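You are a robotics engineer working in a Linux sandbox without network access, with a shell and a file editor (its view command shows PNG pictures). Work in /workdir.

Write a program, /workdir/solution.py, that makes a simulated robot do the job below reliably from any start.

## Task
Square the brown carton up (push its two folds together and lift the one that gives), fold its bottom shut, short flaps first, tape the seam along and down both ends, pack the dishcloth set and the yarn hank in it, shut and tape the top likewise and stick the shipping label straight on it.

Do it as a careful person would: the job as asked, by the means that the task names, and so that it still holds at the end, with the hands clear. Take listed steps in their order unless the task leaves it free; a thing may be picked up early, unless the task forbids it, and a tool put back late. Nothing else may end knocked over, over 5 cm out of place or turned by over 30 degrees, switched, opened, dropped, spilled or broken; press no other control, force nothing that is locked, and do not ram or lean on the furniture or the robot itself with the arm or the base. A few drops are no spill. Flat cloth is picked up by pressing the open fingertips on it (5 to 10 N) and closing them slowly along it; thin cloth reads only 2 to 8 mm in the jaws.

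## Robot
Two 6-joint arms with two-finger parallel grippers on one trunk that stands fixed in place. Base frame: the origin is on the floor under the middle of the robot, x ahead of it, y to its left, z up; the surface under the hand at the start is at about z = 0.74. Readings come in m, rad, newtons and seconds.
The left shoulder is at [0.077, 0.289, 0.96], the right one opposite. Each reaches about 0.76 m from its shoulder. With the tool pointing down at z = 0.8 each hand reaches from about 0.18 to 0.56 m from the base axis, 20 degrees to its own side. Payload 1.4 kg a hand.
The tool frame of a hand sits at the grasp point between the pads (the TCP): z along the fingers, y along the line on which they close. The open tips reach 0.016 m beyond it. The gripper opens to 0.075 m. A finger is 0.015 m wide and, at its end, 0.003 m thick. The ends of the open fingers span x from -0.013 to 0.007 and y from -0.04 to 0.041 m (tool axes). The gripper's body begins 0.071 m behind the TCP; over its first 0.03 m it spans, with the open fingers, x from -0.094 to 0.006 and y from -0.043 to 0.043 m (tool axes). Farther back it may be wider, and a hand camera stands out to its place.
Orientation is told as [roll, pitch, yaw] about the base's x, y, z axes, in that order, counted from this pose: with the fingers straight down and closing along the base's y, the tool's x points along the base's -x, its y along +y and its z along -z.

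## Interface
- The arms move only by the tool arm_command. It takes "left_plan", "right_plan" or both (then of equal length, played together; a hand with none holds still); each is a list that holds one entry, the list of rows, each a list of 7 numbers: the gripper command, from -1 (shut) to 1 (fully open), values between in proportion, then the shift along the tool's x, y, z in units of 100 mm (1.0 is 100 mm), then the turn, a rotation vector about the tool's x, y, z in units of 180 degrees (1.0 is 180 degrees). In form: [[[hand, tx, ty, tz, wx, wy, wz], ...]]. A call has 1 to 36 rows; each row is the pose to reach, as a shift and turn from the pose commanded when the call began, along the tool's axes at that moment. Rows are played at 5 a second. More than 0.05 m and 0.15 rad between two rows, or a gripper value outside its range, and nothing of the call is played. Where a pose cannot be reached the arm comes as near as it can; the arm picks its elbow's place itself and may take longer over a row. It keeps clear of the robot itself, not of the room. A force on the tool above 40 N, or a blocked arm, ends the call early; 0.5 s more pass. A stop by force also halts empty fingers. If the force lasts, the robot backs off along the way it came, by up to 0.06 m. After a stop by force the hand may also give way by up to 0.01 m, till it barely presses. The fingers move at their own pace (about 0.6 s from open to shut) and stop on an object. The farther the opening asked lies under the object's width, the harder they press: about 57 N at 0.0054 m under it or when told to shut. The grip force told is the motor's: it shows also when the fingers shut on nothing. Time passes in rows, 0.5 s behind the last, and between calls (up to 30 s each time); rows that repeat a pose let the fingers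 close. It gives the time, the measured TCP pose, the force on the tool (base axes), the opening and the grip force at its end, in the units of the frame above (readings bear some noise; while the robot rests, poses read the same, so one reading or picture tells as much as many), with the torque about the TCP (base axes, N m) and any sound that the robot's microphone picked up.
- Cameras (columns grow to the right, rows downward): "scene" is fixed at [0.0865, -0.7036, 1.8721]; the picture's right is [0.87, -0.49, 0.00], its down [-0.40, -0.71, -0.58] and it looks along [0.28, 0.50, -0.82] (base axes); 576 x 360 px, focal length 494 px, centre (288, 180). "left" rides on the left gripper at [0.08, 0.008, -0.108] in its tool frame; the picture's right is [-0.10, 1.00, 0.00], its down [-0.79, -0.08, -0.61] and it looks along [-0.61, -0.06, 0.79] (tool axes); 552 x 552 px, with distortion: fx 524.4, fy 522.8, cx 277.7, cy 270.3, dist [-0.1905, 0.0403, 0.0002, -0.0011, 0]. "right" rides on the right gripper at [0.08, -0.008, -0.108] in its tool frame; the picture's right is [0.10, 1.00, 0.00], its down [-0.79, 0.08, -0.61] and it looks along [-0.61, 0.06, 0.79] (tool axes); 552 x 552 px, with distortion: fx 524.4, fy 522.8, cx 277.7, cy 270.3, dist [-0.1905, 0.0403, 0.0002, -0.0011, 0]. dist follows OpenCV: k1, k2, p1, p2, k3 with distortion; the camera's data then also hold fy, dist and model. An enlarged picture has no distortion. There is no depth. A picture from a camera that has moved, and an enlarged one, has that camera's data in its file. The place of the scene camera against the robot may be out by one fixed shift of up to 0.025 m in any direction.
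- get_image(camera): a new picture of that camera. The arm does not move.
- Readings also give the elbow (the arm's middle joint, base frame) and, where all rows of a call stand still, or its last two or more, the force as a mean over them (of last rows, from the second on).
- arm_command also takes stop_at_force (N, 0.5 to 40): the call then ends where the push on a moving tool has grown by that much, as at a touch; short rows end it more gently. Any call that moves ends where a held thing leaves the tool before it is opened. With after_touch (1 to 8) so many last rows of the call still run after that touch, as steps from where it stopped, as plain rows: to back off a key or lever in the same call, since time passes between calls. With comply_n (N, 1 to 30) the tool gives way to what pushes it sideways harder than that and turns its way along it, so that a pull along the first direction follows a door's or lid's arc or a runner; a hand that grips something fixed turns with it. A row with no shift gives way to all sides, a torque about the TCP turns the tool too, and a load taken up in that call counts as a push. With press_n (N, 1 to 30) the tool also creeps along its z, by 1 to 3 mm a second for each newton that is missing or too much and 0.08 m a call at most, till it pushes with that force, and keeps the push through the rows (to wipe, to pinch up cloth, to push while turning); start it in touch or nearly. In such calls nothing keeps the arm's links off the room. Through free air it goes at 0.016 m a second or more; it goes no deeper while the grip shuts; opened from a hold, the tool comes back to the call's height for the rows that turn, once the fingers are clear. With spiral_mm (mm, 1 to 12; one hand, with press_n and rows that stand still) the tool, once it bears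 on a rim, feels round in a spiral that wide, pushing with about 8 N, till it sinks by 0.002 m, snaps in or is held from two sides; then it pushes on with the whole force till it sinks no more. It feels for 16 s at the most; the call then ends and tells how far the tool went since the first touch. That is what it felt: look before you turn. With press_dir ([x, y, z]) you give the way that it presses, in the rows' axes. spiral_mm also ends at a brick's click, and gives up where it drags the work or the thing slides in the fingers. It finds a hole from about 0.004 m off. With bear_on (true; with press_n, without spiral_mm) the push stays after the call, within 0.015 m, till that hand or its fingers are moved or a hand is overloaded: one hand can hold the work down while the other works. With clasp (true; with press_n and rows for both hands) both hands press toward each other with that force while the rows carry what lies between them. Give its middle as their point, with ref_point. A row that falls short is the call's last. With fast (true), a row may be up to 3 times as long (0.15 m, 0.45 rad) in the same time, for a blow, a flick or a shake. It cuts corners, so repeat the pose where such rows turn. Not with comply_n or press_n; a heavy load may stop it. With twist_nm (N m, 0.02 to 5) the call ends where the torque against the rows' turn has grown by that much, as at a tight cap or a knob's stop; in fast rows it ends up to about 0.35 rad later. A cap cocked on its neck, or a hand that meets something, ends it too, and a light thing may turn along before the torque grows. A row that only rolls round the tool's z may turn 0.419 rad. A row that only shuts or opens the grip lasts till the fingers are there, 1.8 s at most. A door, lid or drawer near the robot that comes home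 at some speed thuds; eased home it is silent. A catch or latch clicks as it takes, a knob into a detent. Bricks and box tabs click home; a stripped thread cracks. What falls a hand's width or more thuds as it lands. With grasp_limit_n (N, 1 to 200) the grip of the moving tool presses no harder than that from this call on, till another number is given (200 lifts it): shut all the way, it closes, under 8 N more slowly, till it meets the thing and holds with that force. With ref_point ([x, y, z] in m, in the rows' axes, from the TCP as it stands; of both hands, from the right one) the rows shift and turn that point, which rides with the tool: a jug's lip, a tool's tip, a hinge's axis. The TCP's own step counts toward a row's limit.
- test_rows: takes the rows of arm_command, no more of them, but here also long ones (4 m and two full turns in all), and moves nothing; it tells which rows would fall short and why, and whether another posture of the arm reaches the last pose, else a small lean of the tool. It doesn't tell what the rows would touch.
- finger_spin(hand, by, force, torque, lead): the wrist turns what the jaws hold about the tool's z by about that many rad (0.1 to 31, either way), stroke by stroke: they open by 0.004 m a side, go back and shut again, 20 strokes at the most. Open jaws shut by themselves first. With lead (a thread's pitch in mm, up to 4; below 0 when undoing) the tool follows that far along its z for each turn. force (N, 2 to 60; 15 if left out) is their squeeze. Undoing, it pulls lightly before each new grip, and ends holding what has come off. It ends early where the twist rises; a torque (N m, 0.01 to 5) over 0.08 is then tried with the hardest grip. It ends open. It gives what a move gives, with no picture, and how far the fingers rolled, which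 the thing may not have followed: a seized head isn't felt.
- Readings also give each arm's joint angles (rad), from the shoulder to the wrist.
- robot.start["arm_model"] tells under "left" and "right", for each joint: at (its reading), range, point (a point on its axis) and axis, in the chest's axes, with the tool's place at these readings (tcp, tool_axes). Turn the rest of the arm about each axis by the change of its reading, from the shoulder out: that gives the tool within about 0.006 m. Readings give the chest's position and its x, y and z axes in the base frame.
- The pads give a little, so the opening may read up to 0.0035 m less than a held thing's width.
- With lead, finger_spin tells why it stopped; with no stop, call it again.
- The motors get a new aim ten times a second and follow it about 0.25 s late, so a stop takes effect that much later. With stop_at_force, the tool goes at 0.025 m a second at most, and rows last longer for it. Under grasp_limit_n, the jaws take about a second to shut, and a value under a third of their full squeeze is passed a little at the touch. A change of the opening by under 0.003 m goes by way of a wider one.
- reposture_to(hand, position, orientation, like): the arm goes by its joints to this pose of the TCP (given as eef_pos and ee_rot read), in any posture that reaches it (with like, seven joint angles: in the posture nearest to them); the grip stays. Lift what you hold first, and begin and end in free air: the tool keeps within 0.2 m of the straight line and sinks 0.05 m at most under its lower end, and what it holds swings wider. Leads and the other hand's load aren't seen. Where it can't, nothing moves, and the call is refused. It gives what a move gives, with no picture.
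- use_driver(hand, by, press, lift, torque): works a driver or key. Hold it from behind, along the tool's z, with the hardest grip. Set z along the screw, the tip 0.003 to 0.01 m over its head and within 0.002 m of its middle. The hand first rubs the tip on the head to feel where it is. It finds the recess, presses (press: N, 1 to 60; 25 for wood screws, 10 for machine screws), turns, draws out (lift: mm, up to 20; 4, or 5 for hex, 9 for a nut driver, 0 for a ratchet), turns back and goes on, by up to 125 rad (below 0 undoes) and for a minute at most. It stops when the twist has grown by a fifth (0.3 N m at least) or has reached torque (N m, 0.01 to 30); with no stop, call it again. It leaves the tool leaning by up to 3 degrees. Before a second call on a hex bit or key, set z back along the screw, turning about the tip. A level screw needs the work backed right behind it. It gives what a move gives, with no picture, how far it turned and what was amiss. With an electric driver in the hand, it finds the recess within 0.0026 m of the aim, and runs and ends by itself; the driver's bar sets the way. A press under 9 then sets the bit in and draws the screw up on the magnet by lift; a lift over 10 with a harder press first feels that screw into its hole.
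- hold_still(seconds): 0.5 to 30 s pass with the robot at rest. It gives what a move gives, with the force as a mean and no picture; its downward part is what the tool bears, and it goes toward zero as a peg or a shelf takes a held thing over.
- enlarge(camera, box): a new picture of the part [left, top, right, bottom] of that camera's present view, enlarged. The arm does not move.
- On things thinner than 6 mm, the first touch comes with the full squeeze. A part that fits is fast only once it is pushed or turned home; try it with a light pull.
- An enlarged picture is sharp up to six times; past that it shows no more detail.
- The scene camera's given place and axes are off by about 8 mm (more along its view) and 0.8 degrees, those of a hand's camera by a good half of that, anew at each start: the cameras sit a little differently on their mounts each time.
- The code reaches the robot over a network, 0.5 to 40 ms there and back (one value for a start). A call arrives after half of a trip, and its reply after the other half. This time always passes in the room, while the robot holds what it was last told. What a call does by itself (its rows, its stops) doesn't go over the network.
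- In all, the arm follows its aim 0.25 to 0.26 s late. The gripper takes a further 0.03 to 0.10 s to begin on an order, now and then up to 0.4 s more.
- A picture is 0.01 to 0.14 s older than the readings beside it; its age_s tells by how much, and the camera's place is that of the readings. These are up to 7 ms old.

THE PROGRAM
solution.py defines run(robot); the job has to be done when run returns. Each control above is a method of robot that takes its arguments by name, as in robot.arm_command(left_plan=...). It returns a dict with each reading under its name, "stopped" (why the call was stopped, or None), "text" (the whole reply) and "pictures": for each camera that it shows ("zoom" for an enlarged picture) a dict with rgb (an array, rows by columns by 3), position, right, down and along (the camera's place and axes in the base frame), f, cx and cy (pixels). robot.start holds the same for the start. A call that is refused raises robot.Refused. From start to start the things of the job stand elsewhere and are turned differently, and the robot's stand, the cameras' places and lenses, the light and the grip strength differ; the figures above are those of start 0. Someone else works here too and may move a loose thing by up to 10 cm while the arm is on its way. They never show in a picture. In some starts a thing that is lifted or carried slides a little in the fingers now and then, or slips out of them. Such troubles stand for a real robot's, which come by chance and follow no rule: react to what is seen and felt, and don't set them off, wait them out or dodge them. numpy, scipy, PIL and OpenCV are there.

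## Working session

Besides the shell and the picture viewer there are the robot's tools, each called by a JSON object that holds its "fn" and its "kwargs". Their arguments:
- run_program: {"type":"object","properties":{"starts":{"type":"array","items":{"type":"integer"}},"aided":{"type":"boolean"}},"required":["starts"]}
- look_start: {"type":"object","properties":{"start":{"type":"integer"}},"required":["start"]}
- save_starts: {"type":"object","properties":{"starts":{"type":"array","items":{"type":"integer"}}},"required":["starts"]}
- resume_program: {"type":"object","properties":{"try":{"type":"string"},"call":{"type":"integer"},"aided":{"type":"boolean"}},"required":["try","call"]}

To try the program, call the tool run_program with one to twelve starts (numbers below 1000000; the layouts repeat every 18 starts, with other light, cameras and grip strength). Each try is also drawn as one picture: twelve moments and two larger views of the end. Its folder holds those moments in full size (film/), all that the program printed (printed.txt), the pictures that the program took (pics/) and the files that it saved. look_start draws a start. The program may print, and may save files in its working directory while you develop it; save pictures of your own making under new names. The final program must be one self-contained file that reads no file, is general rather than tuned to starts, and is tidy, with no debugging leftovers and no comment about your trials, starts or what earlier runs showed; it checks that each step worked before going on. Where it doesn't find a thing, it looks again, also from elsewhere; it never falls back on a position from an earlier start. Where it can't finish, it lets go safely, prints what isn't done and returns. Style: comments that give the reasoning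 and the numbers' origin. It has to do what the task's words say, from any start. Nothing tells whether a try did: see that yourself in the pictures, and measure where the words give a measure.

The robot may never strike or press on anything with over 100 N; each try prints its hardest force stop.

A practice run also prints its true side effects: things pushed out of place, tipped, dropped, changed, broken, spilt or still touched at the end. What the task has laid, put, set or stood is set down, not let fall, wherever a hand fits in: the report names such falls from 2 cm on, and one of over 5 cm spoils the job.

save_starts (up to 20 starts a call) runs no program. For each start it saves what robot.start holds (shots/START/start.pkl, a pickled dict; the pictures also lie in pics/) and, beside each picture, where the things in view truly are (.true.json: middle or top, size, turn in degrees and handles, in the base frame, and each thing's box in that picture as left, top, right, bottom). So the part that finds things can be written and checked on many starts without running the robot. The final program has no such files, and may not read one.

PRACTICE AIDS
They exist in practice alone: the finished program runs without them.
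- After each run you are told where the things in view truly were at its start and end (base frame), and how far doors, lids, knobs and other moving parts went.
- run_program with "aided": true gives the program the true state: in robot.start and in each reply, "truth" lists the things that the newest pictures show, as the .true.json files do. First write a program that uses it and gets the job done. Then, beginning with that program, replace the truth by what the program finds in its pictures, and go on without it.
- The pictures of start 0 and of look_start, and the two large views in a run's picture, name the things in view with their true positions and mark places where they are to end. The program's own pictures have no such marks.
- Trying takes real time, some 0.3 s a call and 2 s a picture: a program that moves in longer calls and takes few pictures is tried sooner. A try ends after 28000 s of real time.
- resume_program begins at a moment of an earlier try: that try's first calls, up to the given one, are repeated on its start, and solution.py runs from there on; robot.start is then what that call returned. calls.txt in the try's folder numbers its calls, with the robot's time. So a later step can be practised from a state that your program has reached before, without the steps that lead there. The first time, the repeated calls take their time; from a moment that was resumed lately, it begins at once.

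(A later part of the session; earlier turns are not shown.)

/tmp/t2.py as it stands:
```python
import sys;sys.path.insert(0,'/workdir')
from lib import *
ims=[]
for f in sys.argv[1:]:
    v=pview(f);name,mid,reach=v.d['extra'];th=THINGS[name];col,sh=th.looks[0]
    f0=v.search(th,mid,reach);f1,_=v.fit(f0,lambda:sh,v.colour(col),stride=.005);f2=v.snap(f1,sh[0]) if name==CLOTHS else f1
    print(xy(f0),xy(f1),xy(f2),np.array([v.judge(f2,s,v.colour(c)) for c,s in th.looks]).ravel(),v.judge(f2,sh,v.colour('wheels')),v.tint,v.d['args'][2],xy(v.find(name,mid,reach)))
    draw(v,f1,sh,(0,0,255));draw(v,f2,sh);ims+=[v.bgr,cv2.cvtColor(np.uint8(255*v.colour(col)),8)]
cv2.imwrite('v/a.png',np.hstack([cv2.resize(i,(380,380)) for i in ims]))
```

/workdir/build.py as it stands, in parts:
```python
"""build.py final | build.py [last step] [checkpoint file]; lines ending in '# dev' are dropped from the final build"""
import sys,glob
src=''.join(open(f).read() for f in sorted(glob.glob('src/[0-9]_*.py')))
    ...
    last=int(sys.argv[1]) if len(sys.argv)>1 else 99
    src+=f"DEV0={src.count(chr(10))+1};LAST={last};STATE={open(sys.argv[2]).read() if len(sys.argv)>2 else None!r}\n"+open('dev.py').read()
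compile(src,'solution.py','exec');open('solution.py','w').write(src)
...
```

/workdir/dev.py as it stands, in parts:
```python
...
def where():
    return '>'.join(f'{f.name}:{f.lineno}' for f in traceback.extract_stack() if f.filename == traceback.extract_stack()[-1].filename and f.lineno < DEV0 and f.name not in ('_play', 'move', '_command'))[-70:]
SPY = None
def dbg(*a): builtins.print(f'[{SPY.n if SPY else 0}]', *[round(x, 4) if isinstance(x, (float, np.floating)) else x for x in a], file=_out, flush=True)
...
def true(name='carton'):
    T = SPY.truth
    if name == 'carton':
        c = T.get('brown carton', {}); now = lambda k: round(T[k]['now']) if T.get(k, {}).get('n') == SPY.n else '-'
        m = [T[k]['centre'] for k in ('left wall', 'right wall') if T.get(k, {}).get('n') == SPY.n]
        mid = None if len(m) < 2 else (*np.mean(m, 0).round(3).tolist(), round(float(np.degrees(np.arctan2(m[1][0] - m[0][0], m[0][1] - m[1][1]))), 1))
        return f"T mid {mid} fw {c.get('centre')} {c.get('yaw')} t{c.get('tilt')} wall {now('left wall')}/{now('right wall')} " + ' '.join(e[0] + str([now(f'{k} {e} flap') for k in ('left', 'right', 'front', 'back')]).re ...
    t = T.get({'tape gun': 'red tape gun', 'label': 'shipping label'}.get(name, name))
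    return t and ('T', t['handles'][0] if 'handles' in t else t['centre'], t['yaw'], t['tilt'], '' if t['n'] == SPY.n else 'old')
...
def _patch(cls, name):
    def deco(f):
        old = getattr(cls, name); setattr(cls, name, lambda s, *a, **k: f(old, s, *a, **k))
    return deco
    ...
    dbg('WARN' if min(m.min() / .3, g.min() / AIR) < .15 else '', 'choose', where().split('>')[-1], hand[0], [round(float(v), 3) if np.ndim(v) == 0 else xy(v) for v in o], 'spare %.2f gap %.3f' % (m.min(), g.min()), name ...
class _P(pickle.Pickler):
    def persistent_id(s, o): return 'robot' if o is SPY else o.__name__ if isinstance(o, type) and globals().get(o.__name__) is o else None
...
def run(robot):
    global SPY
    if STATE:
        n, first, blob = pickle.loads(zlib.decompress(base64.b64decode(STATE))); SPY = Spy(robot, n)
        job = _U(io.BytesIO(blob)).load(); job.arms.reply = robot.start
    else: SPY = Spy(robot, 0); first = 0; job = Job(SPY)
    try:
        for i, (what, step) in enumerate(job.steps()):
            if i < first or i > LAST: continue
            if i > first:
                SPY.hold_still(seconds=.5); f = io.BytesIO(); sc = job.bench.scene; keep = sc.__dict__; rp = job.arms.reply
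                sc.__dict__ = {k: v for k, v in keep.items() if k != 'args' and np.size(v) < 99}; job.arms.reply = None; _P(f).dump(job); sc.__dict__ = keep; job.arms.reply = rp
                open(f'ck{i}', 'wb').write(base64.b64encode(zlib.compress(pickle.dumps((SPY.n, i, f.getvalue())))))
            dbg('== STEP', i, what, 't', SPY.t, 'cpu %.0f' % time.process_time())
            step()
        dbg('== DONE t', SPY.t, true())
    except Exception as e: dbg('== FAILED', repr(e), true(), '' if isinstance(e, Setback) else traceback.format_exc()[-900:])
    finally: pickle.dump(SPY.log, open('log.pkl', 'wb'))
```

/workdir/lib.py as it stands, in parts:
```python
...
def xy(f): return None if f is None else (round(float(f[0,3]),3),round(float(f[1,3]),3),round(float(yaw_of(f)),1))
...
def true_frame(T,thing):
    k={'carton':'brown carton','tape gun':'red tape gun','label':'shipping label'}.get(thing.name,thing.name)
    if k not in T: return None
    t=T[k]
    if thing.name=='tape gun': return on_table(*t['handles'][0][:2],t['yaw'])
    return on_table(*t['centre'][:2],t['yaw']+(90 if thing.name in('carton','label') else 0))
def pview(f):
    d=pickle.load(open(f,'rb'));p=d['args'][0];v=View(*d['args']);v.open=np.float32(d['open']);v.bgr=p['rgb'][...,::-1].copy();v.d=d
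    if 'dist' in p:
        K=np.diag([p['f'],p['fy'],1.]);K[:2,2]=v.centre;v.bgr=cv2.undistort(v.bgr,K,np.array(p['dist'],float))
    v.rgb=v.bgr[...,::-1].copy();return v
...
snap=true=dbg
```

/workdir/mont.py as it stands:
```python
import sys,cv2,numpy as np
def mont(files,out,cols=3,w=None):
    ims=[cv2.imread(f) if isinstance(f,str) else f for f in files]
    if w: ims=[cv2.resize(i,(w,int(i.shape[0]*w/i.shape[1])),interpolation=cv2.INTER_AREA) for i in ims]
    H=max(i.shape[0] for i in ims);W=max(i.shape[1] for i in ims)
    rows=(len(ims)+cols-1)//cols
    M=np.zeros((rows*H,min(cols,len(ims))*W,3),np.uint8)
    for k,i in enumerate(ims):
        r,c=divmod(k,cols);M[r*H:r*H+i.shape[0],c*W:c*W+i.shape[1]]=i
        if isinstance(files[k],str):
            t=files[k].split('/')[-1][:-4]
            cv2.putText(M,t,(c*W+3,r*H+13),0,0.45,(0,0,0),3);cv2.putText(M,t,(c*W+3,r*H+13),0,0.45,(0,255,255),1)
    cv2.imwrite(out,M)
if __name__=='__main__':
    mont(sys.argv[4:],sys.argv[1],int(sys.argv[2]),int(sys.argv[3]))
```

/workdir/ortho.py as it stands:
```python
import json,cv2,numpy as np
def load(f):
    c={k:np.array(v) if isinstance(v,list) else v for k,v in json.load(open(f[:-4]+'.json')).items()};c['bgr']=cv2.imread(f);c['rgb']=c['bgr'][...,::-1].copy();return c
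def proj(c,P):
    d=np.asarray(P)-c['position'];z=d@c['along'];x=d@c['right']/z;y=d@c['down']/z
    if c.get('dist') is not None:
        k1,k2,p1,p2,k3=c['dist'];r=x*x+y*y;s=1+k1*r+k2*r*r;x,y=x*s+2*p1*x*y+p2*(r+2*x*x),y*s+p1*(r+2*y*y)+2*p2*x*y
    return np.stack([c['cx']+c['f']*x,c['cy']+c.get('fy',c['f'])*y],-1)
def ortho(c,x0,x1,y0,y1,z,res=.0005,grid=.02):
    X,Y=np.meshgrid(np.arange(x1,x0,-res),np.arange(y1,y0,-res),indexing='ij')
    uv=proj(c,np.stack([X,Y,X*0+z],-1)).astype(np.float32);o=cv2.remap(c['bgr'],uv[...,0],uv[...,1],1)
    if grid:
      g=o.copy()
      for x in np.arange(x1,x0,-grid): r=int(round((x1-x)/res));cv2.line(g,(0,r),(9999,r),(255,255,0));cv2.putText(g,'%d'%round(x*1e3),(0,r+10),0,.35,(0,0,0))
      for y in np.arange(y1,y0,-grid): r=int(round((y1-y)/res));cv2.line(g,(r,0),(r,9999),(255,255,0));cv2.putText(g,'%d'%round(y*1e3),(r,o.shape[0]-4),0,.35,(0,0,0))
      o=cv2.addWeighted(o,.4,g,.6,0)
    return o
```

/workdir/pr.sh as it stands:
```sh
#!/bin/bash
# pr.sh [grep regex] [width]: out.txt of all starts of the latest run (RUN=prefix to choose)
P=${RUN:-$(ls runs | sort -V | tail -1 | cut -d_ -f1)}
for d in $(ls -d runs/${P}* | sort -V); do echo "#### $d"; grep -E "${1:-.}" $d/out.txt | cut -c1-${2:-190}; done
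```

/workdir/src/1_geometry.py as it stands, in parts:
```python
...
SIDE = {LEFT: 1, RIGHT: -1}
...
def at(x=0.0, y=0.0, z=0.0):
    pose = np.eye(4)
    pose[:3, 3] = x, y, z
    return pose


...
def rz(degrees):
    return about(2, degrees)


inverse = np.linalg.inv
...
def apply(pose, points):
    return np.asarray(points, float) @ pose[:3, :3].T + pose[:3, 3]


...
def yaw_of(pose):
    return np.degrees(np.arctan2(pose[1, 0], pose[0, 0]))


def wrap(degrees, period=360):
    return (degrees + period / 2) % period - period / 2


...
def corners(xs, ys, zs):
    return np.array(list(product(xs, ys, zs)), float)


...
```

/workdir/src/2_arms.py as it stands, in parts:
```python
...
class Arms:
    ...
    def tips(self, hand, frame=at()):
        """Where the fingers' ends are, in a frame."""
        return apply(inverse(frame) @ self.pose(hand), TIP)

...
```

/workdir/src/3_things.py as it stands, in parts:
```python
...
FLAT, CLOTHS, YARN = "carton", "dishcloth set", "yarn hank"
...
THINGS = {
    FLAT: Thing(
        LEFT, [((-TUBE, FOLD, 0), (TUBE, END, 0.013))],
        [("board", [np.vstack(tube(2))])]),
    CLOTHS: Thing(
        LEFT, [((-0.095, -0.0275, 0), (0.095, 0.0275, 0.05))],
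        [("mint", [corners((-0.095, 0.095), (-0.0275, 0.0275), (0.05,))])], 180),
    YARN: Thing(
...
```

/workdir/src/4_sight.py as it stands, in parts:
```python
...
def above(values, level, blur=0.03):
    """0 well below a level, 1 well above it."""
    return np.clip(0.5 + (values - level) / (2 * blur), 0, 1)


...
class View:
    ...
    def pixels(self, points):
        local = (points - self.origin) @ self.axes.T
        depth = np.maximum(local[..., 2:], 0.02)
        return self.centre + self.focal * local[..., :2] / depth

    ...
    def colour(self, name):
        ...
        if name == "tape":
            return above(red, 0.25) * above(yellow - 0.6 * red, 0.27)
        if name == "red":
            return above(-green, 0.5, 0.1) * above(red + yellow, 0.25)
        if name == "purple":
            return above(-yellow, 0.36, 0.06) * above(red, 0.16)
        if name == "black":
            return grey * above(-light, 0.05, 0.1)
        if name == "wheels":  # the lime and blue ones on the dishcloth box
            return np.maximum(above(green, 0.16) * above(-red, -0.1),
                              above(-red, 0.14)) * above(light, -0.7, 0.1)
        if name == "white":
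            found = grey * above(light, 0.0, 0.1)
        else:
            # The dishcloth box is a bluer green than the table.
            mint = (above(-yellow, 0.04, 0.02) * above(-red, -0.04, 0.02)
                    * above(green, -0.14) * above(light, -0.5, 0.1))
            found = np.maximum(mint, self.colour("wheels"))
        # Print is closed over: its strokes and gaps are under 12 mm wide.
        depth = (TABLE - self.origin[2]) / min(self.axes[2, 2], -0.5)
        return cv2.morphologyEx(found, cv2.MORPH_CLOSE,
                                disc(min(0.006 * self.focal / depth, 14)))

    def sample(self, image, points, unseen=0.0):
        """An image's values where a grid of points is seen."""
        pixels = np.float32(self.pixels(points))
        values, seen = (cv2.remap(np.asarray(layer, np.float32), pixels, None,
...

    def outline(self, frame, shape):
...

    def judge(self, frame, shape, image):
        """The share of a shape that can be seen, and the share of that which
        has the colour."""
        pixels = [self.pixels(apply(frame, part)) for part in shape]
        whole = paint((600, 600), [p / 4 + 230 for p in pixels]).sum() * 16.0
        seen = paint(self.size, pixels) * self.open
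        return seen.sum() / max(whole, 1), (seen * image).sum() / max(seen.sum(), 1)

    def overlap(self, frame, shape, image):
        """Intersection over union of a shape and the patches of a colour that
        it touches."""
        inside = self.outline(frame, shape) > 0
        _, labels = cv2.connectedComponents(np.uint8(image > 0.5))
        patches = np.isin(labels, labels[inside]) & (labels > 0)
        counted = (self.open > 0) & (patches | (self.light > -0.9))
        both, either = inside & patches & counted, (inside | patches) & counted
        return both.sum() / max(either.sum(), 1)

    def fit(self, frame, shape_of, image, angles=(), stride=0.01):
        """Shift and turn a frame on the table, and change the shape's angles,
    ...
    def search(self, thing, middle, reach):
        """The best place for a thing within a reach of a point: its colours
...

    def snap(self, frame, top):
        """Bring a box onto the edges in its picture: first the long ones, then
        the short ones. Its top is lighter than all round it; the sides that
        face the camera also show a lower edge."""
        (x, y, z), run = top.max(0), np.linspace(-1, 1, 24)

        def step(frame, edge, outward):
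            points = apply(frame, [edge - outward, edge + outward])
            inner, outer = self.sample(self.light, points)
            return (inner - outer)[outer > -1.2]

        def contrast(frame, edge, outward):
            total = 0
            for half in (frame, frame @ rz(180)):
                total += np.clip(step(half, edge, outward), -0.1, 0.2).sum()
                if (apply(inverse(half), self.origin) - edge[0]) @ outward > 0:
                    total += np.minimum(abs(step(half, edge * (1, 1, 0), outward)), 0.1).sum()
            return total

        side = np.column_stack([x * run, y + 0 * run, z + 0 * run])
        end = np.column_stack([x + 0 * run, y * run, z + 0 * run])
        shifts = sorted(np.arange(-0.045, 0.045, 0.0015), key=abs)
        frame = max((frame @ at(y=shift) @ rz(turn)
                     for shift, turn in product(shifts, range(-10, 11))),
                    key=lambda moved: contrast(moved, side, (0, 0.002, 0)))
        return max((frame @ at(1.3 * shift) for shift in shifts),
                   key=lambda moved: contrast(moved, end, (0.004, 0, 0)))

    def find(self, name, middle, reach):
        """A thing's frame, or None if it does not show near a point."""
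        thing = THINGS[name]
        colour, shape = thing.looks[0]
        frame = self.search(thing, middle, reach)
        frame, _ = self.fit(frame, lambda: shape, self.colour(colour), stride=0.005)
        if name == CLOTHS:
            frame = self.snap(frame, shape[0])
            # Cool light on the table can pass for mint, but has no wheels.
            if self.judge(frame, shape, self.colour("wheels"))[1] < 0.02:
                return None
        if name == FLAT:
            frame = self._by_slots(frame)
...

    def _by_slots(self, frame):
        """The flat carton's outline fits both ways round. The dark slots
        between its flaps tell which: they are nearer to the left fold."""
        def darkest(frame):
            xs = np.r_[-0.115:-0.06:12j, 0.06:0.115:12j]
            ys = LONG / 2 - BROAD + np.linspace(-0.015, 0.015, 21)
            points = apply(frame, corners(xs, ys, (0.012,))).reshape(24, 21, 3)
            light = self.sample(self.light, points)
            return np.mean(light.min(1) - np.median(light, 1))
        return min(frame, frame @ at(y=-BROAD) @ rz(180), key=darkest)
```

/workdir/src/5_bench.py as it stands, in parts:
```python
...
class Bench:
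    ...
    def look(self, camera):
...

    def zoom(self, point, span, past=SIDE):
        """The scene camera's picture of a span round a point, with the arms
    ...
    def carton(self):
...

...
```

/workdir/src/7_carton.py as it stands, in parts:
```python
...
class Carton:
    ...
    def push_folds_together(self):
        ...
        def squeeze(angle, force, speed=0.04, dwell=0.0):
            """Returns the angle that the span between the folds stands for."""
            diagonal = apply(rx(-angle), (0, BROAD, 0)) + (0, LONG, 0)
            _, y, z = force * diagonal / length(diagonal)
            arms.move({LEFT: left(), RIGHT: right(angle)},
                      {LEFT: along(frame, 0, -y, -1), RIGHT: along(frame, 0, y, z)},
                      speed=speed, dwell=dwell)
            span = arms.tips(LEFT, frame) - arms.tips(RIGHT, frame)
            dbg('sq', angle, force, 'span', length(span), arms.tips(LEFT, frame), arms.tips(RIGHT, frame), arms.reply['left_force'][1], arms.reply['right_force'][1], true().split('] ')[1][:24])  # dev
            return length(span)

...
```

View /workdir/v/a.png

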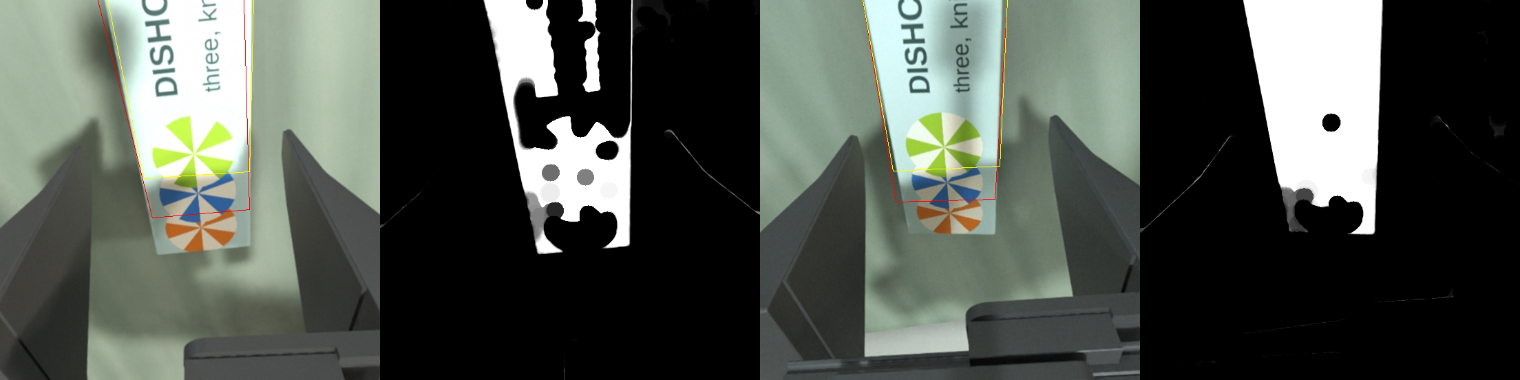

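```bash
cd /workdir && cat > /tmp/t3.py <<'E'
import sys;sys.path.insert(0,'/workdir')
from lib import *
for f in ['runs/042_start0/dbg_034_find_dish.pkl','runs/042_start13/dbg_035_find_dish.pkl']:
    v=pview(f);F=v.d['frames'][0]
    xs=np.arange(-.1,.1,.001);ys=np.arange(-.027,.027,.001);g=apply(F,corners(xs,ys,(.05,))).reshape(len(xs),len(ys),3)
    R,Y,L=[v.sample(k,g) for k in(v.red,v.yellow,v.light)]
    for n,m in(('lime',(Y-R>.25)&(R<.1)),('blue',(R<-.14)&(Y<-.25)),('orange',(R>.3))):
        i,j=np.nonzero(m);print(n,len(i),np.percentile(xs[i],[1,50,99]),np.percentile(ys[j],[1,50,99]),np.median(R[m]),np.median(Y[m]),np.median(L[m]))
for f,pts in (('runs/042_start0/dbg_031_find_dish.pkl',[(220,165),(180,130),(178,203),(180,240),(200,20),(193,243),(300,100)]),('runs/042_start13/dbg_032_find_dish.pkl',[(212,158),(170,127),(168,191),(170,224),(140,20),(182,226),(300,60)])):
    v=pview(f)
    for x,y in pts: x=int(x*552/380);y=int(y*552/380);print(v.rgb[y,x],np.r_[v.red[y,x],v.yellow[y,x],v.light[y,x]],end='; ')
    print()
E
python3 /tmp/t3.py
```

```text
lime 277 [0.008 0.025 0.044] [-0.018 -0.006  0.001] -0.078118384 0.6113739 0.36685136
blue 80 [0.047 0.052 0.056] [-0.018 -0.014 -0.009] -0.33168164 -0.42147443 0.0040518623
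orange 8 [0.076 0.078 0.079] [-0.016 -0.015 -0.015] 0.32600957 0.16417637 -0.18627313
lime 584 [0.011 0.029 0.047] [-0.019 -0.001  0.017] -0.070043 0.59763086 0.21224764
blue 228 [0.045 0.059 0.07 ] [-0.019 -0.004  0.017] -0.30139697 -0.47264802 -0.1405085
orange 430 [0.068 0.08  0.094] [-0.019 -0.001  0.017] 0.43592158 0.28792474 -0.015584705
[197 247  72] [-0.13   1.056  0.37 ]; [203 254  79] [-0.126  1.005  0.394]; [181 174 152] [ 0.121 -0.013  0.011]; [195 186 163] [0.132 0.006 0.091]; [115 141 135] [-0.057 -0.097  0.   ]; [179  94  31] [ 0.704  0.874 -0.559]; [167 184 162] [-0.007 -0.005  0.079]; 
[115 153  44] [-0.143  1.093 -0.005]; [158 208  59] [-0.132  1.093  0.302]; [139 136 114] [ 0.151  0.058 -0.104]; [145 143 121] [ 0.149  0.052 -0.076]; [218 252 253] [-0.009 -0.119  0.492]; [137  74  29] [ 0.72   0.763 -0.706]; [133 153 134] [-0.     0.013 -0.001]; 
```

```bash
cd /workdir && python3 - <<'E'
p='src/4_sight.py';s=open(p).read()
a=s.index("    def snap(self");b=s.index("    def _by_slots")
s=s[:a]+'''    def snap(self, frame, top):
        """Bring a box onto the long edges in its picture. Its top is lighter
        than all round it; a side that faces the camera also shows a lower edge."""
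        x, y, z = top.max(0)
        edge = corners(np.linspace(-x, x, 30), (y,), (z,))

        def step(frame, edge):
            points = apply(frame, [edge - (0, 0.002, 0), edge + (0, 0.002, 0)])
            inner, outer = self.sample(self.light, points, unseen=-9)
            return (inner - outer)[np.minimum(inner, outer) > -1.2]

        def contrast(frame):
            total = 0
            for half in (frame, frame @ rz(180)):
                total += np.clip(step(half, edge), -0.1, 0.2).sum()
                if apply(inverse(half), self.origin)[1] > 2 * y:
                    total += np.minimum(abs(step(half, edge * (1, 1, 0))), 0.1).sum()
            return total

        shifts = sorted(np.arange(-0.03, 0.03, 0.0015), key=abs)
        return max((frame @ at(y=shift) @ rz(turn)
                    for shift, turn in product(shifts, range(-10, 11))), key=contrast)

    def find(self, name, middle, reach):
        """A thing's frame, or None if it does not show near a point."""
        thing = THINGS[name]
        colour, shape = thing.looks[0]
        frame = self.search(thing, middle, reach)
        if name == CLOTHS:  # its colour is too near the table's to place it by
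            frame = self.snap(frame, shape[0])
        else:
            frame, _ = self.fit(frame, lambda: shape, self.colour(colour), stride=0.005)
        if name == FLAT:
            frame = self._by_slots(frame)
        verdicts = [self.judge(frame, shape, self.colour(colour))
                    for colour, shape in thing.looks]
        wrong = any(seen > 0.2 and match < 0.5 for seen, match in verdicts)
        return None if wrong or verdicts[0][0] < 0.3 else frame

'''+s[b:]
a=s.index("        pixels = [self.pixels(apply(frame, part)) for part in shape]\n        whole");b=s.index("    def overlap")
s=s[:a]+'''        points = np.vstack([(2 * a + b) / 3 for part in shape for a in part for b in part])
        seen = self.outline(frame, shape) * self.open
        return (self.sample(self.open, apply(frame, [points])).mean(),
                (seen * image).sum() / max(seen.sum(), 1))

'''+s[b:]
a=s.index('        if name == "wheels":');b=s.index("        # Print is closed")
s=s[:a]+'''        if name == "white":
            found = grey * above(light, 0.0, 0.1)
        else:  # the lime and blue wheels on the dishcloth box
            found = np.maximum(above(green, 0.22) * above(-red, -0.05),
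                               above(-red, 0.12) * above(-yellow, 0.2)) * above(light, -1.1, 0.1)
        if name == "mint":  # that box: a bluer green than the table, or glaring
            mint = (above(-yellow, 0.04, 0.02) * above(-red, -0.04, 0.02)
                    * above(green, -0.2) * above(light, -0.5, 0.1))
            found = np.max([found, mint, above(light + self.tint[2], 5.52, 0.01)], 0)
'''+s[b:]
open(p,'w').write(s)
p='src/3_things.py';s=open(p).read()
s=s.replace('''        [("mint", [corners((-0.095, 0.095), (-0.0275, 0.0275), (0.05,))])], 180),''','''        [("mint", [corners((-0.095, 0.095), (-0.0275, 0.0275), (0.05,))]),
         ("wheels", [corners((0.012, 0.068), (-0.014, 0.014), (0.05,))])]),''')
open(p,'w').write(s)
E
cat > /tmp/reg.py <<'E'
"""re-run find on saved dbg pickles"""
import sys;sys.path.insert(0,'/workdir')
from lib import *
for f in sys.argv[1:]:
    v=pview(f);name,mid,reach=v.d['extra'];F=v.find(name,mid,reach)
    t=v.d['truth'].get({'tape gun':'red tape gun','label':'shipping label','carton':'brown carton'}.get(name,name))
    c=t and (t['handles'][0] if 'handles' in t else t['centre'])
    print(f[5:-4],v.size[0],None if F is None else (1000*(F[:2,3]-c[:2])).round() if t else xy(F),F is not None and t and round(wrap(yaw_of(F)-t['yaw'],90),1))
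E
python3 /tmp/reg.py runs/042*/dbg_0[23]*dish.pkl
```

```text
042_start0/dbg_020_find_dish 360 [8. 5.] 0.0
042_start0/dbg_021_find_dish 360 [6. 5.] 0.0
042_start0/dbg_031_find_dish 552 [ 5. -4.] -2.0
042_start0/dbg_033_find_dish 360 [8. 5.] 0.0
042_start0/dbg_034_find_dish 360 [7. 2.] 0.0
042_start0/dbg_036_find_dish 552 [ 4. -6.] -2.0
042_start0/dbg_038_find_dish 360 [8. 5.] 0.0
042_start0/dbg_039_find_dish 360 [7. 1.] 0.0
042_start13/dbg_021_find_dish 360 None False
042_start13/dbg_022_find_dish 360 [-10.  -8.] 0.0
042_start13/dbg_032_find_dish 552 [-13. -20.] 0.0
042_start13/dbg_034_find_dish 360 None False
042_start13/dbg_035_find_dish 360 [-9. -8.] 0.0
042_start13/dbg_037_find_dish 552 [-14. -21.] 0.0
042_start13/dbg_039_find_dish 360 None False
```

```bash
cd /workdir && sed -i 's/f1,_=v.fit(f0,lambda:sh,v.colour(col),stride=.005)/f1=f0 if name==CLOTHS else v.fit(f0,lambda:sh,v.colour(col),stride=.005)[0]/; s/cv2.cvtColor(np.uint8(255\*v.colour(col)),8)/np.uint8(255*np.dstack([v.colour(col),v.colour(th.looks[-1][0]),.5-v.open\/2]))/' /tmp/t2.py; python3 /tmp/t2.py runs/042_start13/dbg_0{32,34}*.pkl
```

```text
(0.458, 0.428, 72.0) (0.458, 0.428, 72.0) (0.457, 0.428, 71.0) [0.75  0.84  1.    0.738] (np.float32(0.75), np.float32(0.15553543)) [-0.134  0.116  5.058] [-0.129  0.09   5.206] (0.457, 0.428, 71.0)
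(0.458, 0.432, 72.0) (0.458, 0.432, 72.0) (0.457, 0.432, 71.0) [0.843 0.881 1.    0.392] (np.float32(0.8432276), np.float32(0.063903086)) [-0.047  0.201  4.952] [-0.051  0.189  5.002] None
```

View /workdir/v/a.png

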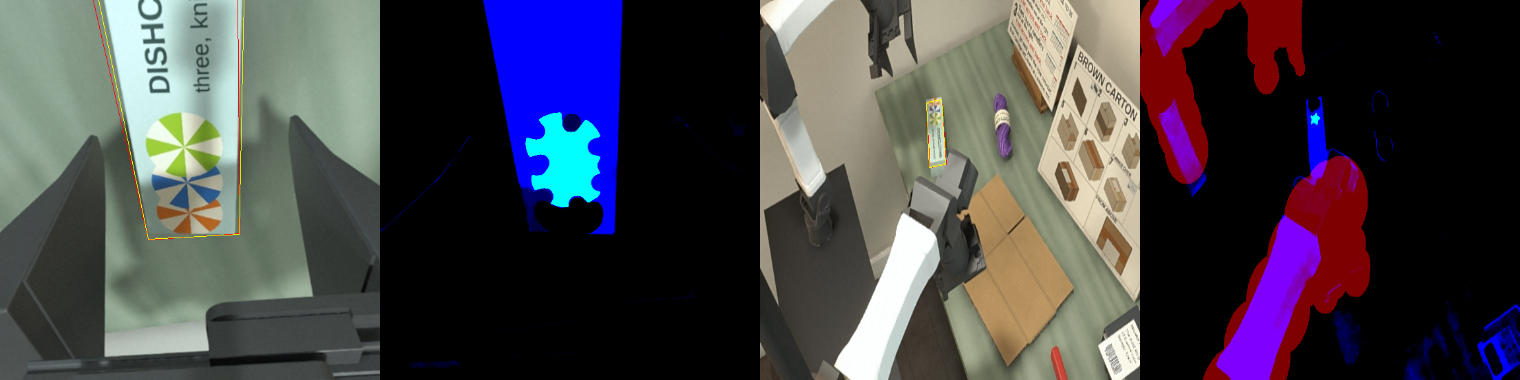

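```bash
cd /workdir && python3 - <<'E'
p='src/4_sight.py';s=open(p).read()
s=s.replace('''        verdicts = [self.judge(frame, shape, self.colour(colour))
                    for colour, shape in thing.looks]
        wrong = any(seen > 0.2 and match < 0.5 for seen, match in verdicts)
        return None if wrong or verdicts[0][0] < 0.3 else frame
''','''        seen, match = np.transpose([self.judge(frame, shape, self.colour(colour))
                                    for colour, shape in thing.looks])
        right = seen[0] > 0.3 and match[0] > 0.5 and all(match[seen > 0.3] > 0.2)
        return frame if right else None
''')
open(p,'w').write(s)
E
python3 build.py 4 runs/042_start13/ck1
```

```text
(no output)
```

{"fn": "resume_program", "kwargs": {"try": "042_start13", "call": 30, "aided": true}}

```text
start 13: the program ran to its end; ended at 283 s after 96 calls; force stops 0; side effects: order cloths broken; picture: runs/043_start13/film.png
truly, at the start (base frame, m): brown carton middle [0.51, 0.138, 0.742], turned -80.0 degrees; dishcloth set middle [0.47, 0.448, 0.765], turned -109.0 degrees; brown carton inside top [0.466, 0.13, 0.818], turned -80.0 degrees; yarn hank middle [0.689, 0.369, 0.766], turned -112.0 degrees; shipping label middle [0.699, -0.285, 0.815], turned -94.0 degrees; brown carton left bottom flap middle [0.42, 0.158, 0.748], turned to 0.0 degrees (shut 90.0, open 0.0); brown carton front bottom flap middle [0.423, 0.123, 0.742], turned to 0.0 degrees (shut 90.0, open 0.0); brown carton back bottom flap middle [0.449, -0.025, 0.751], turned to 0.0 degrees (shut 90.0, open 0.0); brown carton right bottom flap middle [0.458, -0.059, 0.744], turned to -0.0 degrees (shut 90.0, open 0.0); brown carton left wall middle [0.504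, 0.173, 0.748], turned to 2.0 degrees (shut 90.0, open 0.0); brown carton back wall middle [0.536, -0.009, 0.751], turned to 178.0 degrees (shut 90.0, open 0.0); brown carton left top flap middle [0.588, 0.187, 0.748], turned to 0.0 degrees (shut 90.0, open 0.0); brown carton front top flap middle [0.598, 0.154, 0.742], turned to 0.0 degrees (shut 90.0, open 0.0); brown carton back top flap middle [0.624, 0.006, 0.751], turned to 0.0 degrees (shut 90.0, open 0.0)
truly, at the end (base frame, m): dishcloth set middle [0.442, 0.468, 0.765], turned -178.0 degrees; yarn hank middle [0.689, 0.369, 0.766], turned -112.0 degrees; shipping label middle [0.699, -0.285, 0.815], turned -94.0 degrees; brown carton left top flap middle [0.476, 0.152, 0.814], turned to -0.0 degrees (shut 90.0, open 0.0); brown carton left wall middle [0.406, 0.103, 0.814], turned to 69.1 degrees (shut 90.0, open 0.0); brown carton back top flap middle [0.558, 0.041, 0.885], turned to 0.3 degrees (shut 90.0, open 0.0); brown carton left bottom flap middle [0.337, 0.055, 0.814], turned to 0.0 degrees (shut 90.0, open 0.0); brown carton back wall middle [0.486, -0.01, 0.886], turned to 110.9 degrees (shut 90.0, open 0.0); red tape gun middle [0.545, -0.332, 0.769], turned -99.0 degrees; brown carton back bottom flap middle [0.413, -0.061, 0.885], turned to 0.3 degrees (shut 90.0, open 0.0); brown carton right bottom flap middle [0.464, -0.128, 0.813], turned to 1.4 degrees (shut 90.0, open 0.0); brown carton front bottom flap middle [0.382, -0.017, 0.742], turned to 0.0 degrees (shut 90.0, open 0.0); brown carton right top flap middle [0.604, -0.031, 0.813], turned to -0.1 degrees (shut 90.0, open 0.0)
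truly, parts that move: brown carton left bottom flap turns from 90 (shut) to 0 (open) degrees: 0 at the start, 0 to 0 on the way, 0 at the end; brown carton front bottom flap turns from 90 (shut) to 0 (open) degrees: 0 at the start, -0.2 to 0.1 on the way, 0 at the end; brown carton back bottom flap turns from 90 (shut) to 0 (open) degrees: 0 at the start, 0 to 0.3 on the way, 0.3 at the end; brown carton right bottom flap turns from 90 (shut) to 0 (open) degrees: -0 at the start, -0.1 to 1.4 on the way, 1.4 at the end; brown carton left wall turns from 90 (shut) to 0 (open) degrees: 2 at the start, 2 to 135 on the way, 69.1 at the end; brown carton back wall turns from 90 (shut) to 0 (open) degrees: 178 at the start, 45 to 178 on the way, 110.9 at the end; brown carton left top flap turns from 90 (shut) to 0 (open) degrees: 0 at the start, 0 to 2.9 on the way, -0 at the end; brown carton front top flap turns from 90 (shut) to 0 (open) degrees: 0 at the start, 0 to 2.6 on the way, 1.2 at the end
```

```bash
cd /workdir && ./pr.sh . 170
```

```text
#### runs/043_start13
[30] == STEP 1 making room t 58.5 cpu 0
[30] spots (0.44, -0.02, -2.6) (0.445, 0.1, 0.0)
[30]  choose _best_hold:1079 l [0.0, (0.0, 0.0, 180.0)] spare 0.47 gap 0.028 robot 0.0s
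[32] find dishcloth set hand (0.457, 0.428, 71.0) ('T', [0.47, 0.448, 0.765], -109.0, 0, '')
[34] !! make_room:1446>shift_item:1135>take_item:1121>take:1111 heard crack
[34] take dishcloth set 0.0461 [ 0.002 -0.001  0.001] (0.457, 0.428, 71.0) ('T', [0.464, 0.45, 0.767], -107.0, 4, '')
[35]  choose shift_item:1156 l [(0.43, 0.46, 0.0)] spare 0.51 gap 0.031 robot 0.1s
[35] shift dishcloth set (0.457, 0.428, 71.0) (0.43, 0.46, 0.0) 0.0413
[40] == STEP 2 laying the flat carton ready t 77.0 cpu 3
[42] find carton scene (0.506, 0.139, 12.9) T mid None fw [0.51, 0.138, 0.742] -80.0 t0 wall 2/- b[0, -, 0, -] t[0, -, 
[42]  choose slide:1212 l [10.0] spare 0.68 gap 0.031 robot 0.0s
[43]  choose slide:1212 r [40.0] spare 0.80 gap 0.030 robot 0.0s
[51] find carton scene (0.472, 0.102, 9.2) T mid None fw [0.51, 0.138, 0.742] -80.0 t0 wall 2/- b[0, 0, 0, 0] t[0, -, 
[51]  choose slide:1212 l [10.0] spare 0.94 gap 0.032 robot 0.0s
[52]  choose slide:1212 r [20.0] spare 1.05 gap 0.031 robot 0.0s
[60] find carton scene (0.465, 0.104, 4.2) T mid None fw [0.51, 0.138, 0.742] -80.0 t0 wall 2/- b[0, 0, 0, 0] t[0, -, 
[61] == STEP 3 squaring the carton up t 136.1 cpu 5
[61]  choose _stop_left_fold:1247 l [0.0, 50.0] spare 0.67 gap 0.029 robot 0.0s
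[62]  choose push_folds_together:1257 r [15.0] spare 0.48 gap 0.033 robot 0.0s
[64] table [-0.001  0.138 -0.001] [-0.004 -0.284  0.002]
[67] sq 2 6 span 0.3618 [-0.004  0.105  0.001] [-0.002 -0.257  0.003] 5.2 -5.6 -80.0 t0 wall 2/2 b[0, 0
[68] sq 8 14 span 0.3578 [-0.004  0.104  0.002] [-0.005 -0.254  0.011] 12.5 -12.0 -80.0 t0 wall 2/2 b[0, 0
[69] sq 22 18 span 0.3553 [-0.004  0.103  0.002] [-0.008 -0.25   0.044] 15.6 -16.3 -80.0 t0 wall 2/2 b[0, 0
[70] sq 22 21 span 0.3539 [-0.004  0.102  0.002] [-0.007 -0.249  0.047] 18.3 -18.6 -80.0 t0 wall 2/2 b[0, 0
[71] sq 22 24 span 0.3522 [-0.005  0.102  0.002] [-0.007 -0.247  0.047] 21.1 -20.4 -80.0 t0 wall 2/2 b[0, 0
[72] sq 22 27 span 0.3504 [-0.005  0.101  0.003] [-0.008 -0.246  0.047] 24.0 -24.4 -80.0 t0 wall 2/2 b[0, 0
[73] sq 22 30 span 0.3493 [-0.005  0.101  0.003] [-0.008 -0.245  0.048] 25.9 -25.8 -80.0 t0 wall 2/2 b[0, 0
[74] sq 30 14 span 0.357 [-0.005  0.104  0.001] [-0.004 -0.247  0.065] 11.5 -13.5 -80.0 t0 wall 2/2 b[0, 0
[75] sq 40 9 span 0.3595 [-0.005  0.106  0.001] [-0.005 -0.243  0.087] 7.6 -11.2 -80.0 t0 wall 2/2 b[0, 0
[76] sq 55 6 span 0.3598 [-0.003  0.112  0.001] [-0.002 -0.229  0.118] 7.4 -9.8 -80.0 t0 wall 2/2 b[0, 0
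[77] sq 75 4 span 0.3592 [-0.002  0.117  0.001] [-0.003 -0.211  0.147] 8.2 -15.2 -80.0 t0 wall 2/2 b[0, 0
[78] sq 75 3 span 0.36 [-0.001  0.118  0.   ] [-0.003 -0.211  0.147] 7.7 -12.0 -80.0 t0 wall 2/2 b[0, 0
[82] carton (0.465, 0.111, 3.0) [4.245] iou 0.984 T mid (0.47, 0.04, 0.746, 1.8) fw [0.51, 0.138, 0.742] -80.0 t0 wall 2/2 b[0, 0, 0, 0] t[0, 0, 0, 0]
[82]  choose _stop_left_fold:1247 l [0.0, 50.0] spare 0.67 gap 0.028 robot 0.0s
[83]  choose push_folds_together:1257 r [15.0] spare 0.47 gap 0.032 robot 0.0s
[85] table [ 0.     0.14  -0.001] [-0.005 -0.285  0.002]
[88] sq 2 6 span 0.3616 [-0.005  0.106 -0.001] [-0.001 -0.255  0.004] 4.0 -5.5 -80.0 t0 wall 2/2 b[0, 0
[89] sq 8 14 span 0.357 [-0.006  0.104 -0.   ] [-0.005 -0.253  0.01 ] 11.1 -11.4 -80.0 t0 wall 2/2 b[0, 0
[90] sq 22 18 span 0.3518 [-0.005  0.103 -0.   ] [-0.009 -0.246  0.044] 15.5 -14.2 -80.0 t0 wall 17/17 b[0,
[91] sq 22 21 span 0.3493 [-0.005  0.103  0.   ] [-0.008 -0.243  0.049] 17.8 -17.2 -80.0 t0 wall 19/19 b[0,
[92] sq 22 24 span 0.3473 [-0.005  0.102  0.   ] [-0.008 -0.242  0.051] 20.2 -20.0 -80.0 t0 wall 20/20 b[0,
[93] sq 30 14 span 0.3489 [-0.006  0.104 -0.001] [-0.004 -0.239  0.066] 9.7 -11.7 -80.0 t0 wall 26/26 b[0,
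[94] sq 40 9 span 0.3448 [-0.005  0.105 -0.001] [-0.003 -0.229  0.086] 6.6 -8.1 -80.0 t0 wall 35/35 b[0,
[95] sq 55 6 span 0.3291 [-0.004  0.106 -0.002] [-0.003 -0.201  0.118] 3.9 -5.5 -80.0 t0 wall 52/52 b[0,
[96] sq 75 4 span 0.2997 [-0.004  0.107 -0.002] [-0.001 -0.155  0.144] 2.4 -5.5 -80.0 t0 wall 72/72 b[0,
[97] sq 75 3 span 0.3002 [-0.004  0.107 -0.002] [-0.001 -0.155  0.144] 1.0 -2.6 -80.0 t0 wall 72/72 b[0,
[101] carton (0.465, 0.112, 2.4) [29.338] iou 0.982 T mid (0.468, 0.049, 0.778, 1.3) fw [0.51, 0.138, 0.742] -80.0 t0 wall 28/28 b[0, 0, 0, 0] t[0, 0, 0, 0]
[101]  choose _stop_left_fold:1247 l [0.0, 50.0] spare 0.65 gap 0.028 robot 0.0s
[102]  choose fold_over:1300 r [20.0] spare 0.43 gap 0.021 robot 0.0s
[107] 110 T mid (0.469, 0.148, 0.812, 3.1) fw [0.51, 0.138, 0.742] -80.0 t0 wall 116/116 b[0, 0, 0, 0] t[3, 0, 0, 0]
[110] 140 T mid (0.476, 0.189, 0.796, 3.4) fw [0.51, 0.138, 0.742] -80.0 t0 wall 135/135 b[0, 0, 0, 0] t[1, 0, 0, 0]
[114] carton (0.47, 0.129, 3.6) [85.064] iou 0.974 T mid (0.471, 0.123, 0.819, 2.8) fw [0.47, 0.126, 0.742] -87.0 t0 wall 87/87 b[0, 0, 0, 0] t[1, -, 0, 0]
[115] == STEP 4 turning it bottom up t 246.7 cpu 6
[115]  choose carry:1351 l [50.0, 70.0, 1.0] spare 0.28 gap 0.017 table 0.1s
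[117]  choose carry:1351 r [50.0, 65.0, 1.0] spare 0.23 gap 0.019 table 0.2s
[120] clamp 0.2264 [-0.006  0.109  0.076] [ 0.008 -0.117  0.08 ]
[126] carton (0.467, -0.038, 49.0) [] iou 0.773 T mid None fw [0.455, 0.034, 0.742] -55.0 t0 wall 69/- b[0, 1, 0, 0] t[0, 0, 1, 0]
[126] == DONE t 282.6 T mid None fw [0.455, 0.034, 0.742] -55.0 t0 wall 69/- b[0, 1, 0, 0] t[0, 0, 1, 0]
```

View /workdir/runs/043_start13/film.png

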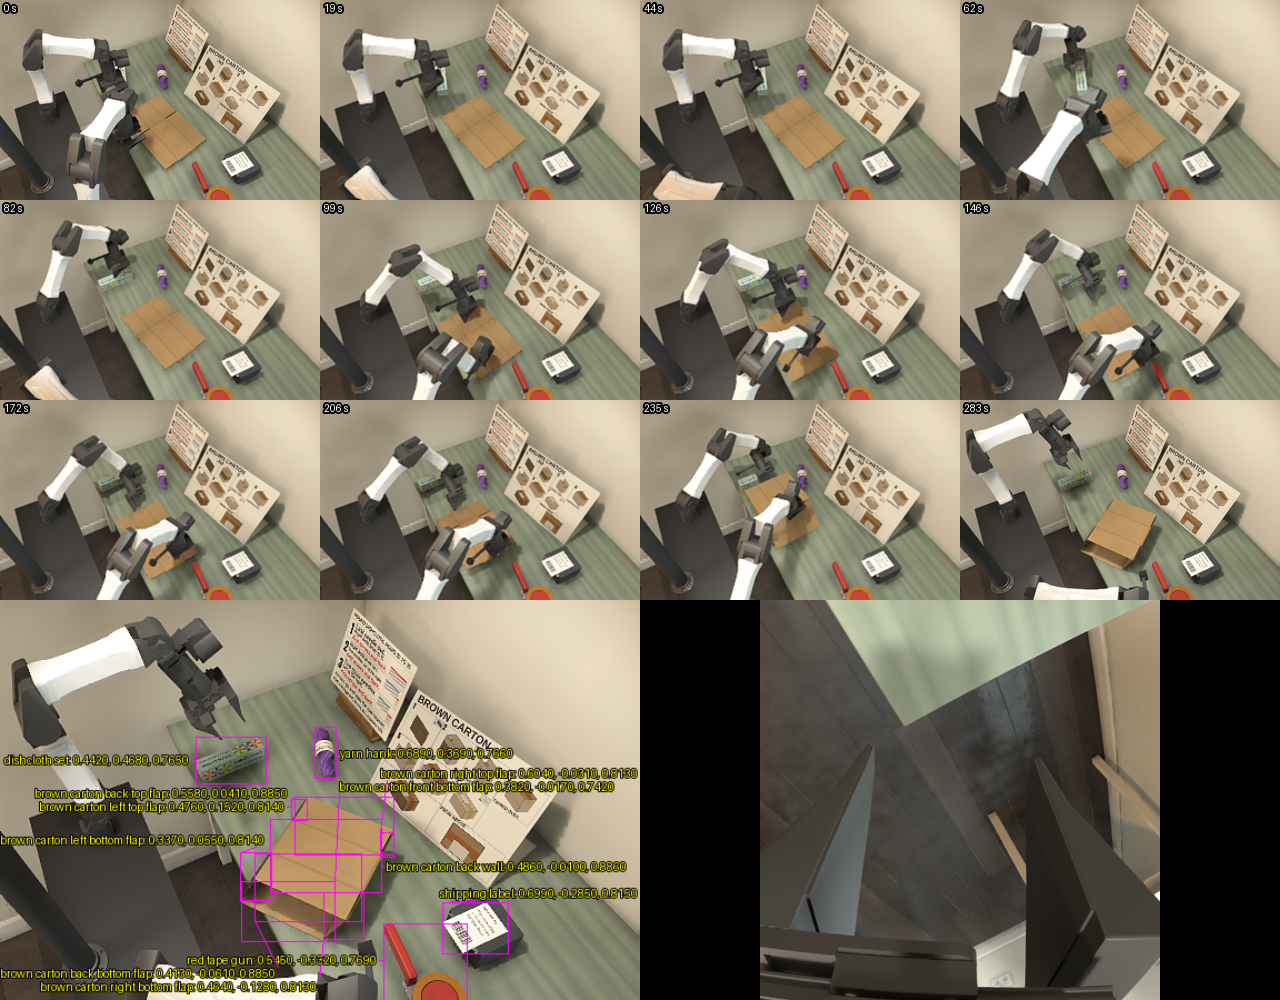

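```bash
cd /workdir && grep -n "def tumble" -A32 src/x0.py; grep -n "def side" -A6 src/x0.py; cat exp/e8.py | head -40; ls runs/043_start13/film
```

```text
164:def tumble(b,C,D,z0,z1,turn=90,off=(0,0),sxs=(1,-1)):
165-    def B(t,up=0):
166-        a=t*rad(turn);return blend(C,D,t)@pose((0,0,z0*np.cos(a)+z1*abs(np.sin(a))+up),Ry(a))
167-    par={}
168-    for h,s in SIDE.items():
169-        c=[(min(ik(h,B(t,.02)@side(h,(off[0],s*g,off[1]),rho,phi,sx))[1] for t in (0,.5,1) for g in(.113,.145)),rho,phi,sx) for rho,sx in((55,1),(60,-1)) if sx in sxs for phi in range(-60,90,3)]
170-        par[h]=max(c);print(h,par[h])
171-    at=lambda h,s,t,gap=0,up=0:B(t,up)@side(h,(off[0],s*(.113+gap),off[1]),*par[h][1:])
172-    both(b,lambda h,s:at(h,s,0,.03,.07),gl=grip(.06),gr=grip(.06))
173-    both(b,lambda h,s:[at(h,s,0,.03),at(h,s,0,.015)],v=.02)
174-    F=lambda s:C[:3,:3]@(0,-7*s,0)
175-    both(b,lambda h,s:at(h,s,0),F,v=.005,hold=1);b.rep('left');b.rep('right');b.angles()
176-    both(b,lambda h,s:[at(h,s,t,0,.02) for t in np.linspace(0,1,10)],F,v=.015,w=.08);b.rep('left');b.rep('right');b.angles()
177-    both(b,lambda h,s:at(h,s,1,0,-.003),F,v=.005);b.angles()
178-    both(b,lambda h,s:[at(h,s,1,0,-.003),at(h,s,1,.035)],v=.01);b.angles()
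179-def gun(b,tag=''):
180-    t=b.truth['red tape gun'];T=b.at('right')
181-    print('  gun',tag,t['centre'],t['yaw'],t['tilt'],'in tool c',ap(inv(T),t['centre']),'h',ap(inv(T),t['handles'][0]),[k for k in b.truth if 'tape' in k])
182-ROLLER=pose((0.192,0.0335,-0.009))
183-def take_gun(b):
184-    t=b.truth['red tape gun'];yaw=t['yaw'];u=V(np.cos(rad(yaw)),np.sin(rad(yaw)),0)
185-    p=V(*t['handles'][0])+u*0.04
186-    G=lambda z:tip((p[0],p[1],TZ+z),spin=yaw+180)
187-    b.go(right=G(.15),gr=0.5)
188-    b.go(right=G(0.004),v=.012,hold=2)
189-    b.go(gr=-1,hold=4);b.rep('right');gun(b)
190-    b.go(right=G(.2),v=.012,fr=(0,0,5))
191-def box2(b,s=1):
192-    t=b.truth['brown carton'];return pose((*t['centre'][:2],TZ),Rz(rad((t['yaw']+180)%180-90)))@pose((.0765*s,-.003,0))
154:def side(h,p,rho=55,phi=0,sx=-1):
155-    """tip at p, fingers leaning inward by rho, closing along x, swung about y by phi"""
156-    s=SIDE[h];d=V(np.sin(rad(phi)),0,-np.cos(rad(phi)));n=V(0,-s,0)
157-    z=n*np.sin(rad(rho))+d*np.cos(rad(rho));x=sx*(n*np.cos(rad(rho))-d*np.sin(rad(rho)))
158-    return pose(p,frame(z,x=x))@pose((.003,0,-.016))
159-def box(b):
160-    l,r=[V(*b.truth[k+' wall']['centre']) for k in SIDE];d=l-r
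def main(b):
    C=pose((.463,.169,TZ));Rc=C[:3,:3];g=.05
    L=lambda y,z,r=50:C@tip((0,y,z),roll=-r)
    R=lambda y,z,r=0:reach('right',C@tip((0,y,z),roll=r))
    def arc(a): a=rad(a);return R(-.11-.15*np.cos(a)-.004,.15*np.sin(a)-.005)
    def hook(a,up=0,out=0): a=rad(a);return reach('right',C@tip((0,-.115-.15*np.cos(a)-out,.15*np.sin(a)+.007-.025+up),roll=30)@pose((0,g/2,0)))
    b.zoom(C[:3,3]+V(0,0,.07),0.4)
    b.go(right=[arc(a) for a in np.linspace(90,25,6)],v=.012);b.angles()
    b.go(right=[sh(arc(25),V(0,-.02,0)),hook(30,.07,.02)]);b.go(gr=grip(g))
    b.go(right=hook(30,0,.015),v=.012,fr=(0,0,-1));b.angles()
    for a in (35,50,70,90,100,112):
        b.go(right=hook(a),v=.01,fr=Rc@(0,3,-1 if a<95 else -6));b.rep('right',(a,wall(b)))
    b.go(left=L(.19,.04,55));b.angles();b.go(left=L(.30,.13,45));b.angles()
    for a in (120,130,140,148):
        b.go(right=hook(a),v=.01,fr=Rc@(0,0,-4));b.rep('right',(a,wall(b)));b.angles()
    b.zoom(C[:3,3]+V(0,0,.07),0.4)
    b.go(right=[hook(a,.005) for a in np.linspace(148,88,7)],v=.012);b.angles()
    b.go(right=hook(88,.06,.03));b.angles()
    b.zoom(C[:3,3]+V(0,0,.07),0.4);b.call('hold_still',seconds=5);b.angles()
    b.save('ov')
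00_0s.png
01_19s.png
02_44s.png
03_62s.png
04_82s.png
05_99s.png
06_126s.png
07_146s.png
08_172s.png
09_206s.png
10_235s.png
11_283s.png
```

```bash
cd /workdir && python3 - <<'E'
s=open('dev.py').read()
s=s.replace("class _P(pickle.Pickler):","""@_patch(Arms, '_play')
def _(old, s, commands):
    import re
    w = where()
    if not (WATCH and re.search(WATCH[0], w)): return old(s, commands)
    k = int(WATCH[1])
    for i in range(0, len(commands), k):
        try: old(s, commands[i:i + k])
        finally:
            b = JOB.bench
            for cam in WATCH[2:] or ['scene']:
                v = b.zoom(b.carton[:3, 3] + (0, 0, .1), .5, ()) if cam == 'scene' else b.look(cam)
                cv2.imwrite(f'w_{SPY.n:03d}.jpg', v.rgb[..., ::-1])
            dbg('w', w.split('>')[-1], *[f"{h[0]}{(1000 * s.tips(h, b.carton)).round().astype(int)}{np.round(s.reply[h + '_force']).astype(int)}".replace('  ', ' ').replace('  ', ' ') for h in SIDE], true())
class _P(pickle.Pickler):""")
s=s.replace("    global SPY\n","    global SPY, JOB\n").replace("    try:\n        for i, (what","    JOB = job\n    try:\n        for i, (what")
a=s.index("        return f\"T mid");b=s.index("    t = T.get({")
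s=s[:a]+"""        ws = [w for w in (now('left wall'), now('right wall')) if w != '-'] or ['-']
        return ('T ' + (f"mid{mid} " if mid else '') + (f"fw{c['centre']}{c['yaw']:.0f} t{c.get('tilt')} " if c.get('n') == SPY.n else '') + f"wall {ws[0]} " + ' '.join(e[0] + str([now(f'{k} {e} flap') for k in ('left', 'right', 'front', 'back')]).replace("'", '') for e in ('bottom', 'top'))).replace(', ', ',').replace('0.', '.')
"""+s[b:]
s=s.replace(".replace('0.', '.')\n",".replace('(0.', '(.').replace('[0.', '[.').replace(',0.', ',.')\n")
open('dev.py','w').write(s)
s=open('build.py').read()
s=s.replace("import sys,glob","import sys,glob,os").replace("LAST={last};","LAST={last};WATCH={os.environ.get('W','').split()};")
open('build.py','w').write(s)
p='src/7_carton.py';s=open(p).read()
s=s.replace("true().split('] ')[1][:24]","true().split('wall')[1][:4]")
open(p,'w').write(s)
E
W='carry:\d+$ 4' python3 build.py 4 runs/043_start13/ck4
```

```text
(no output)
```

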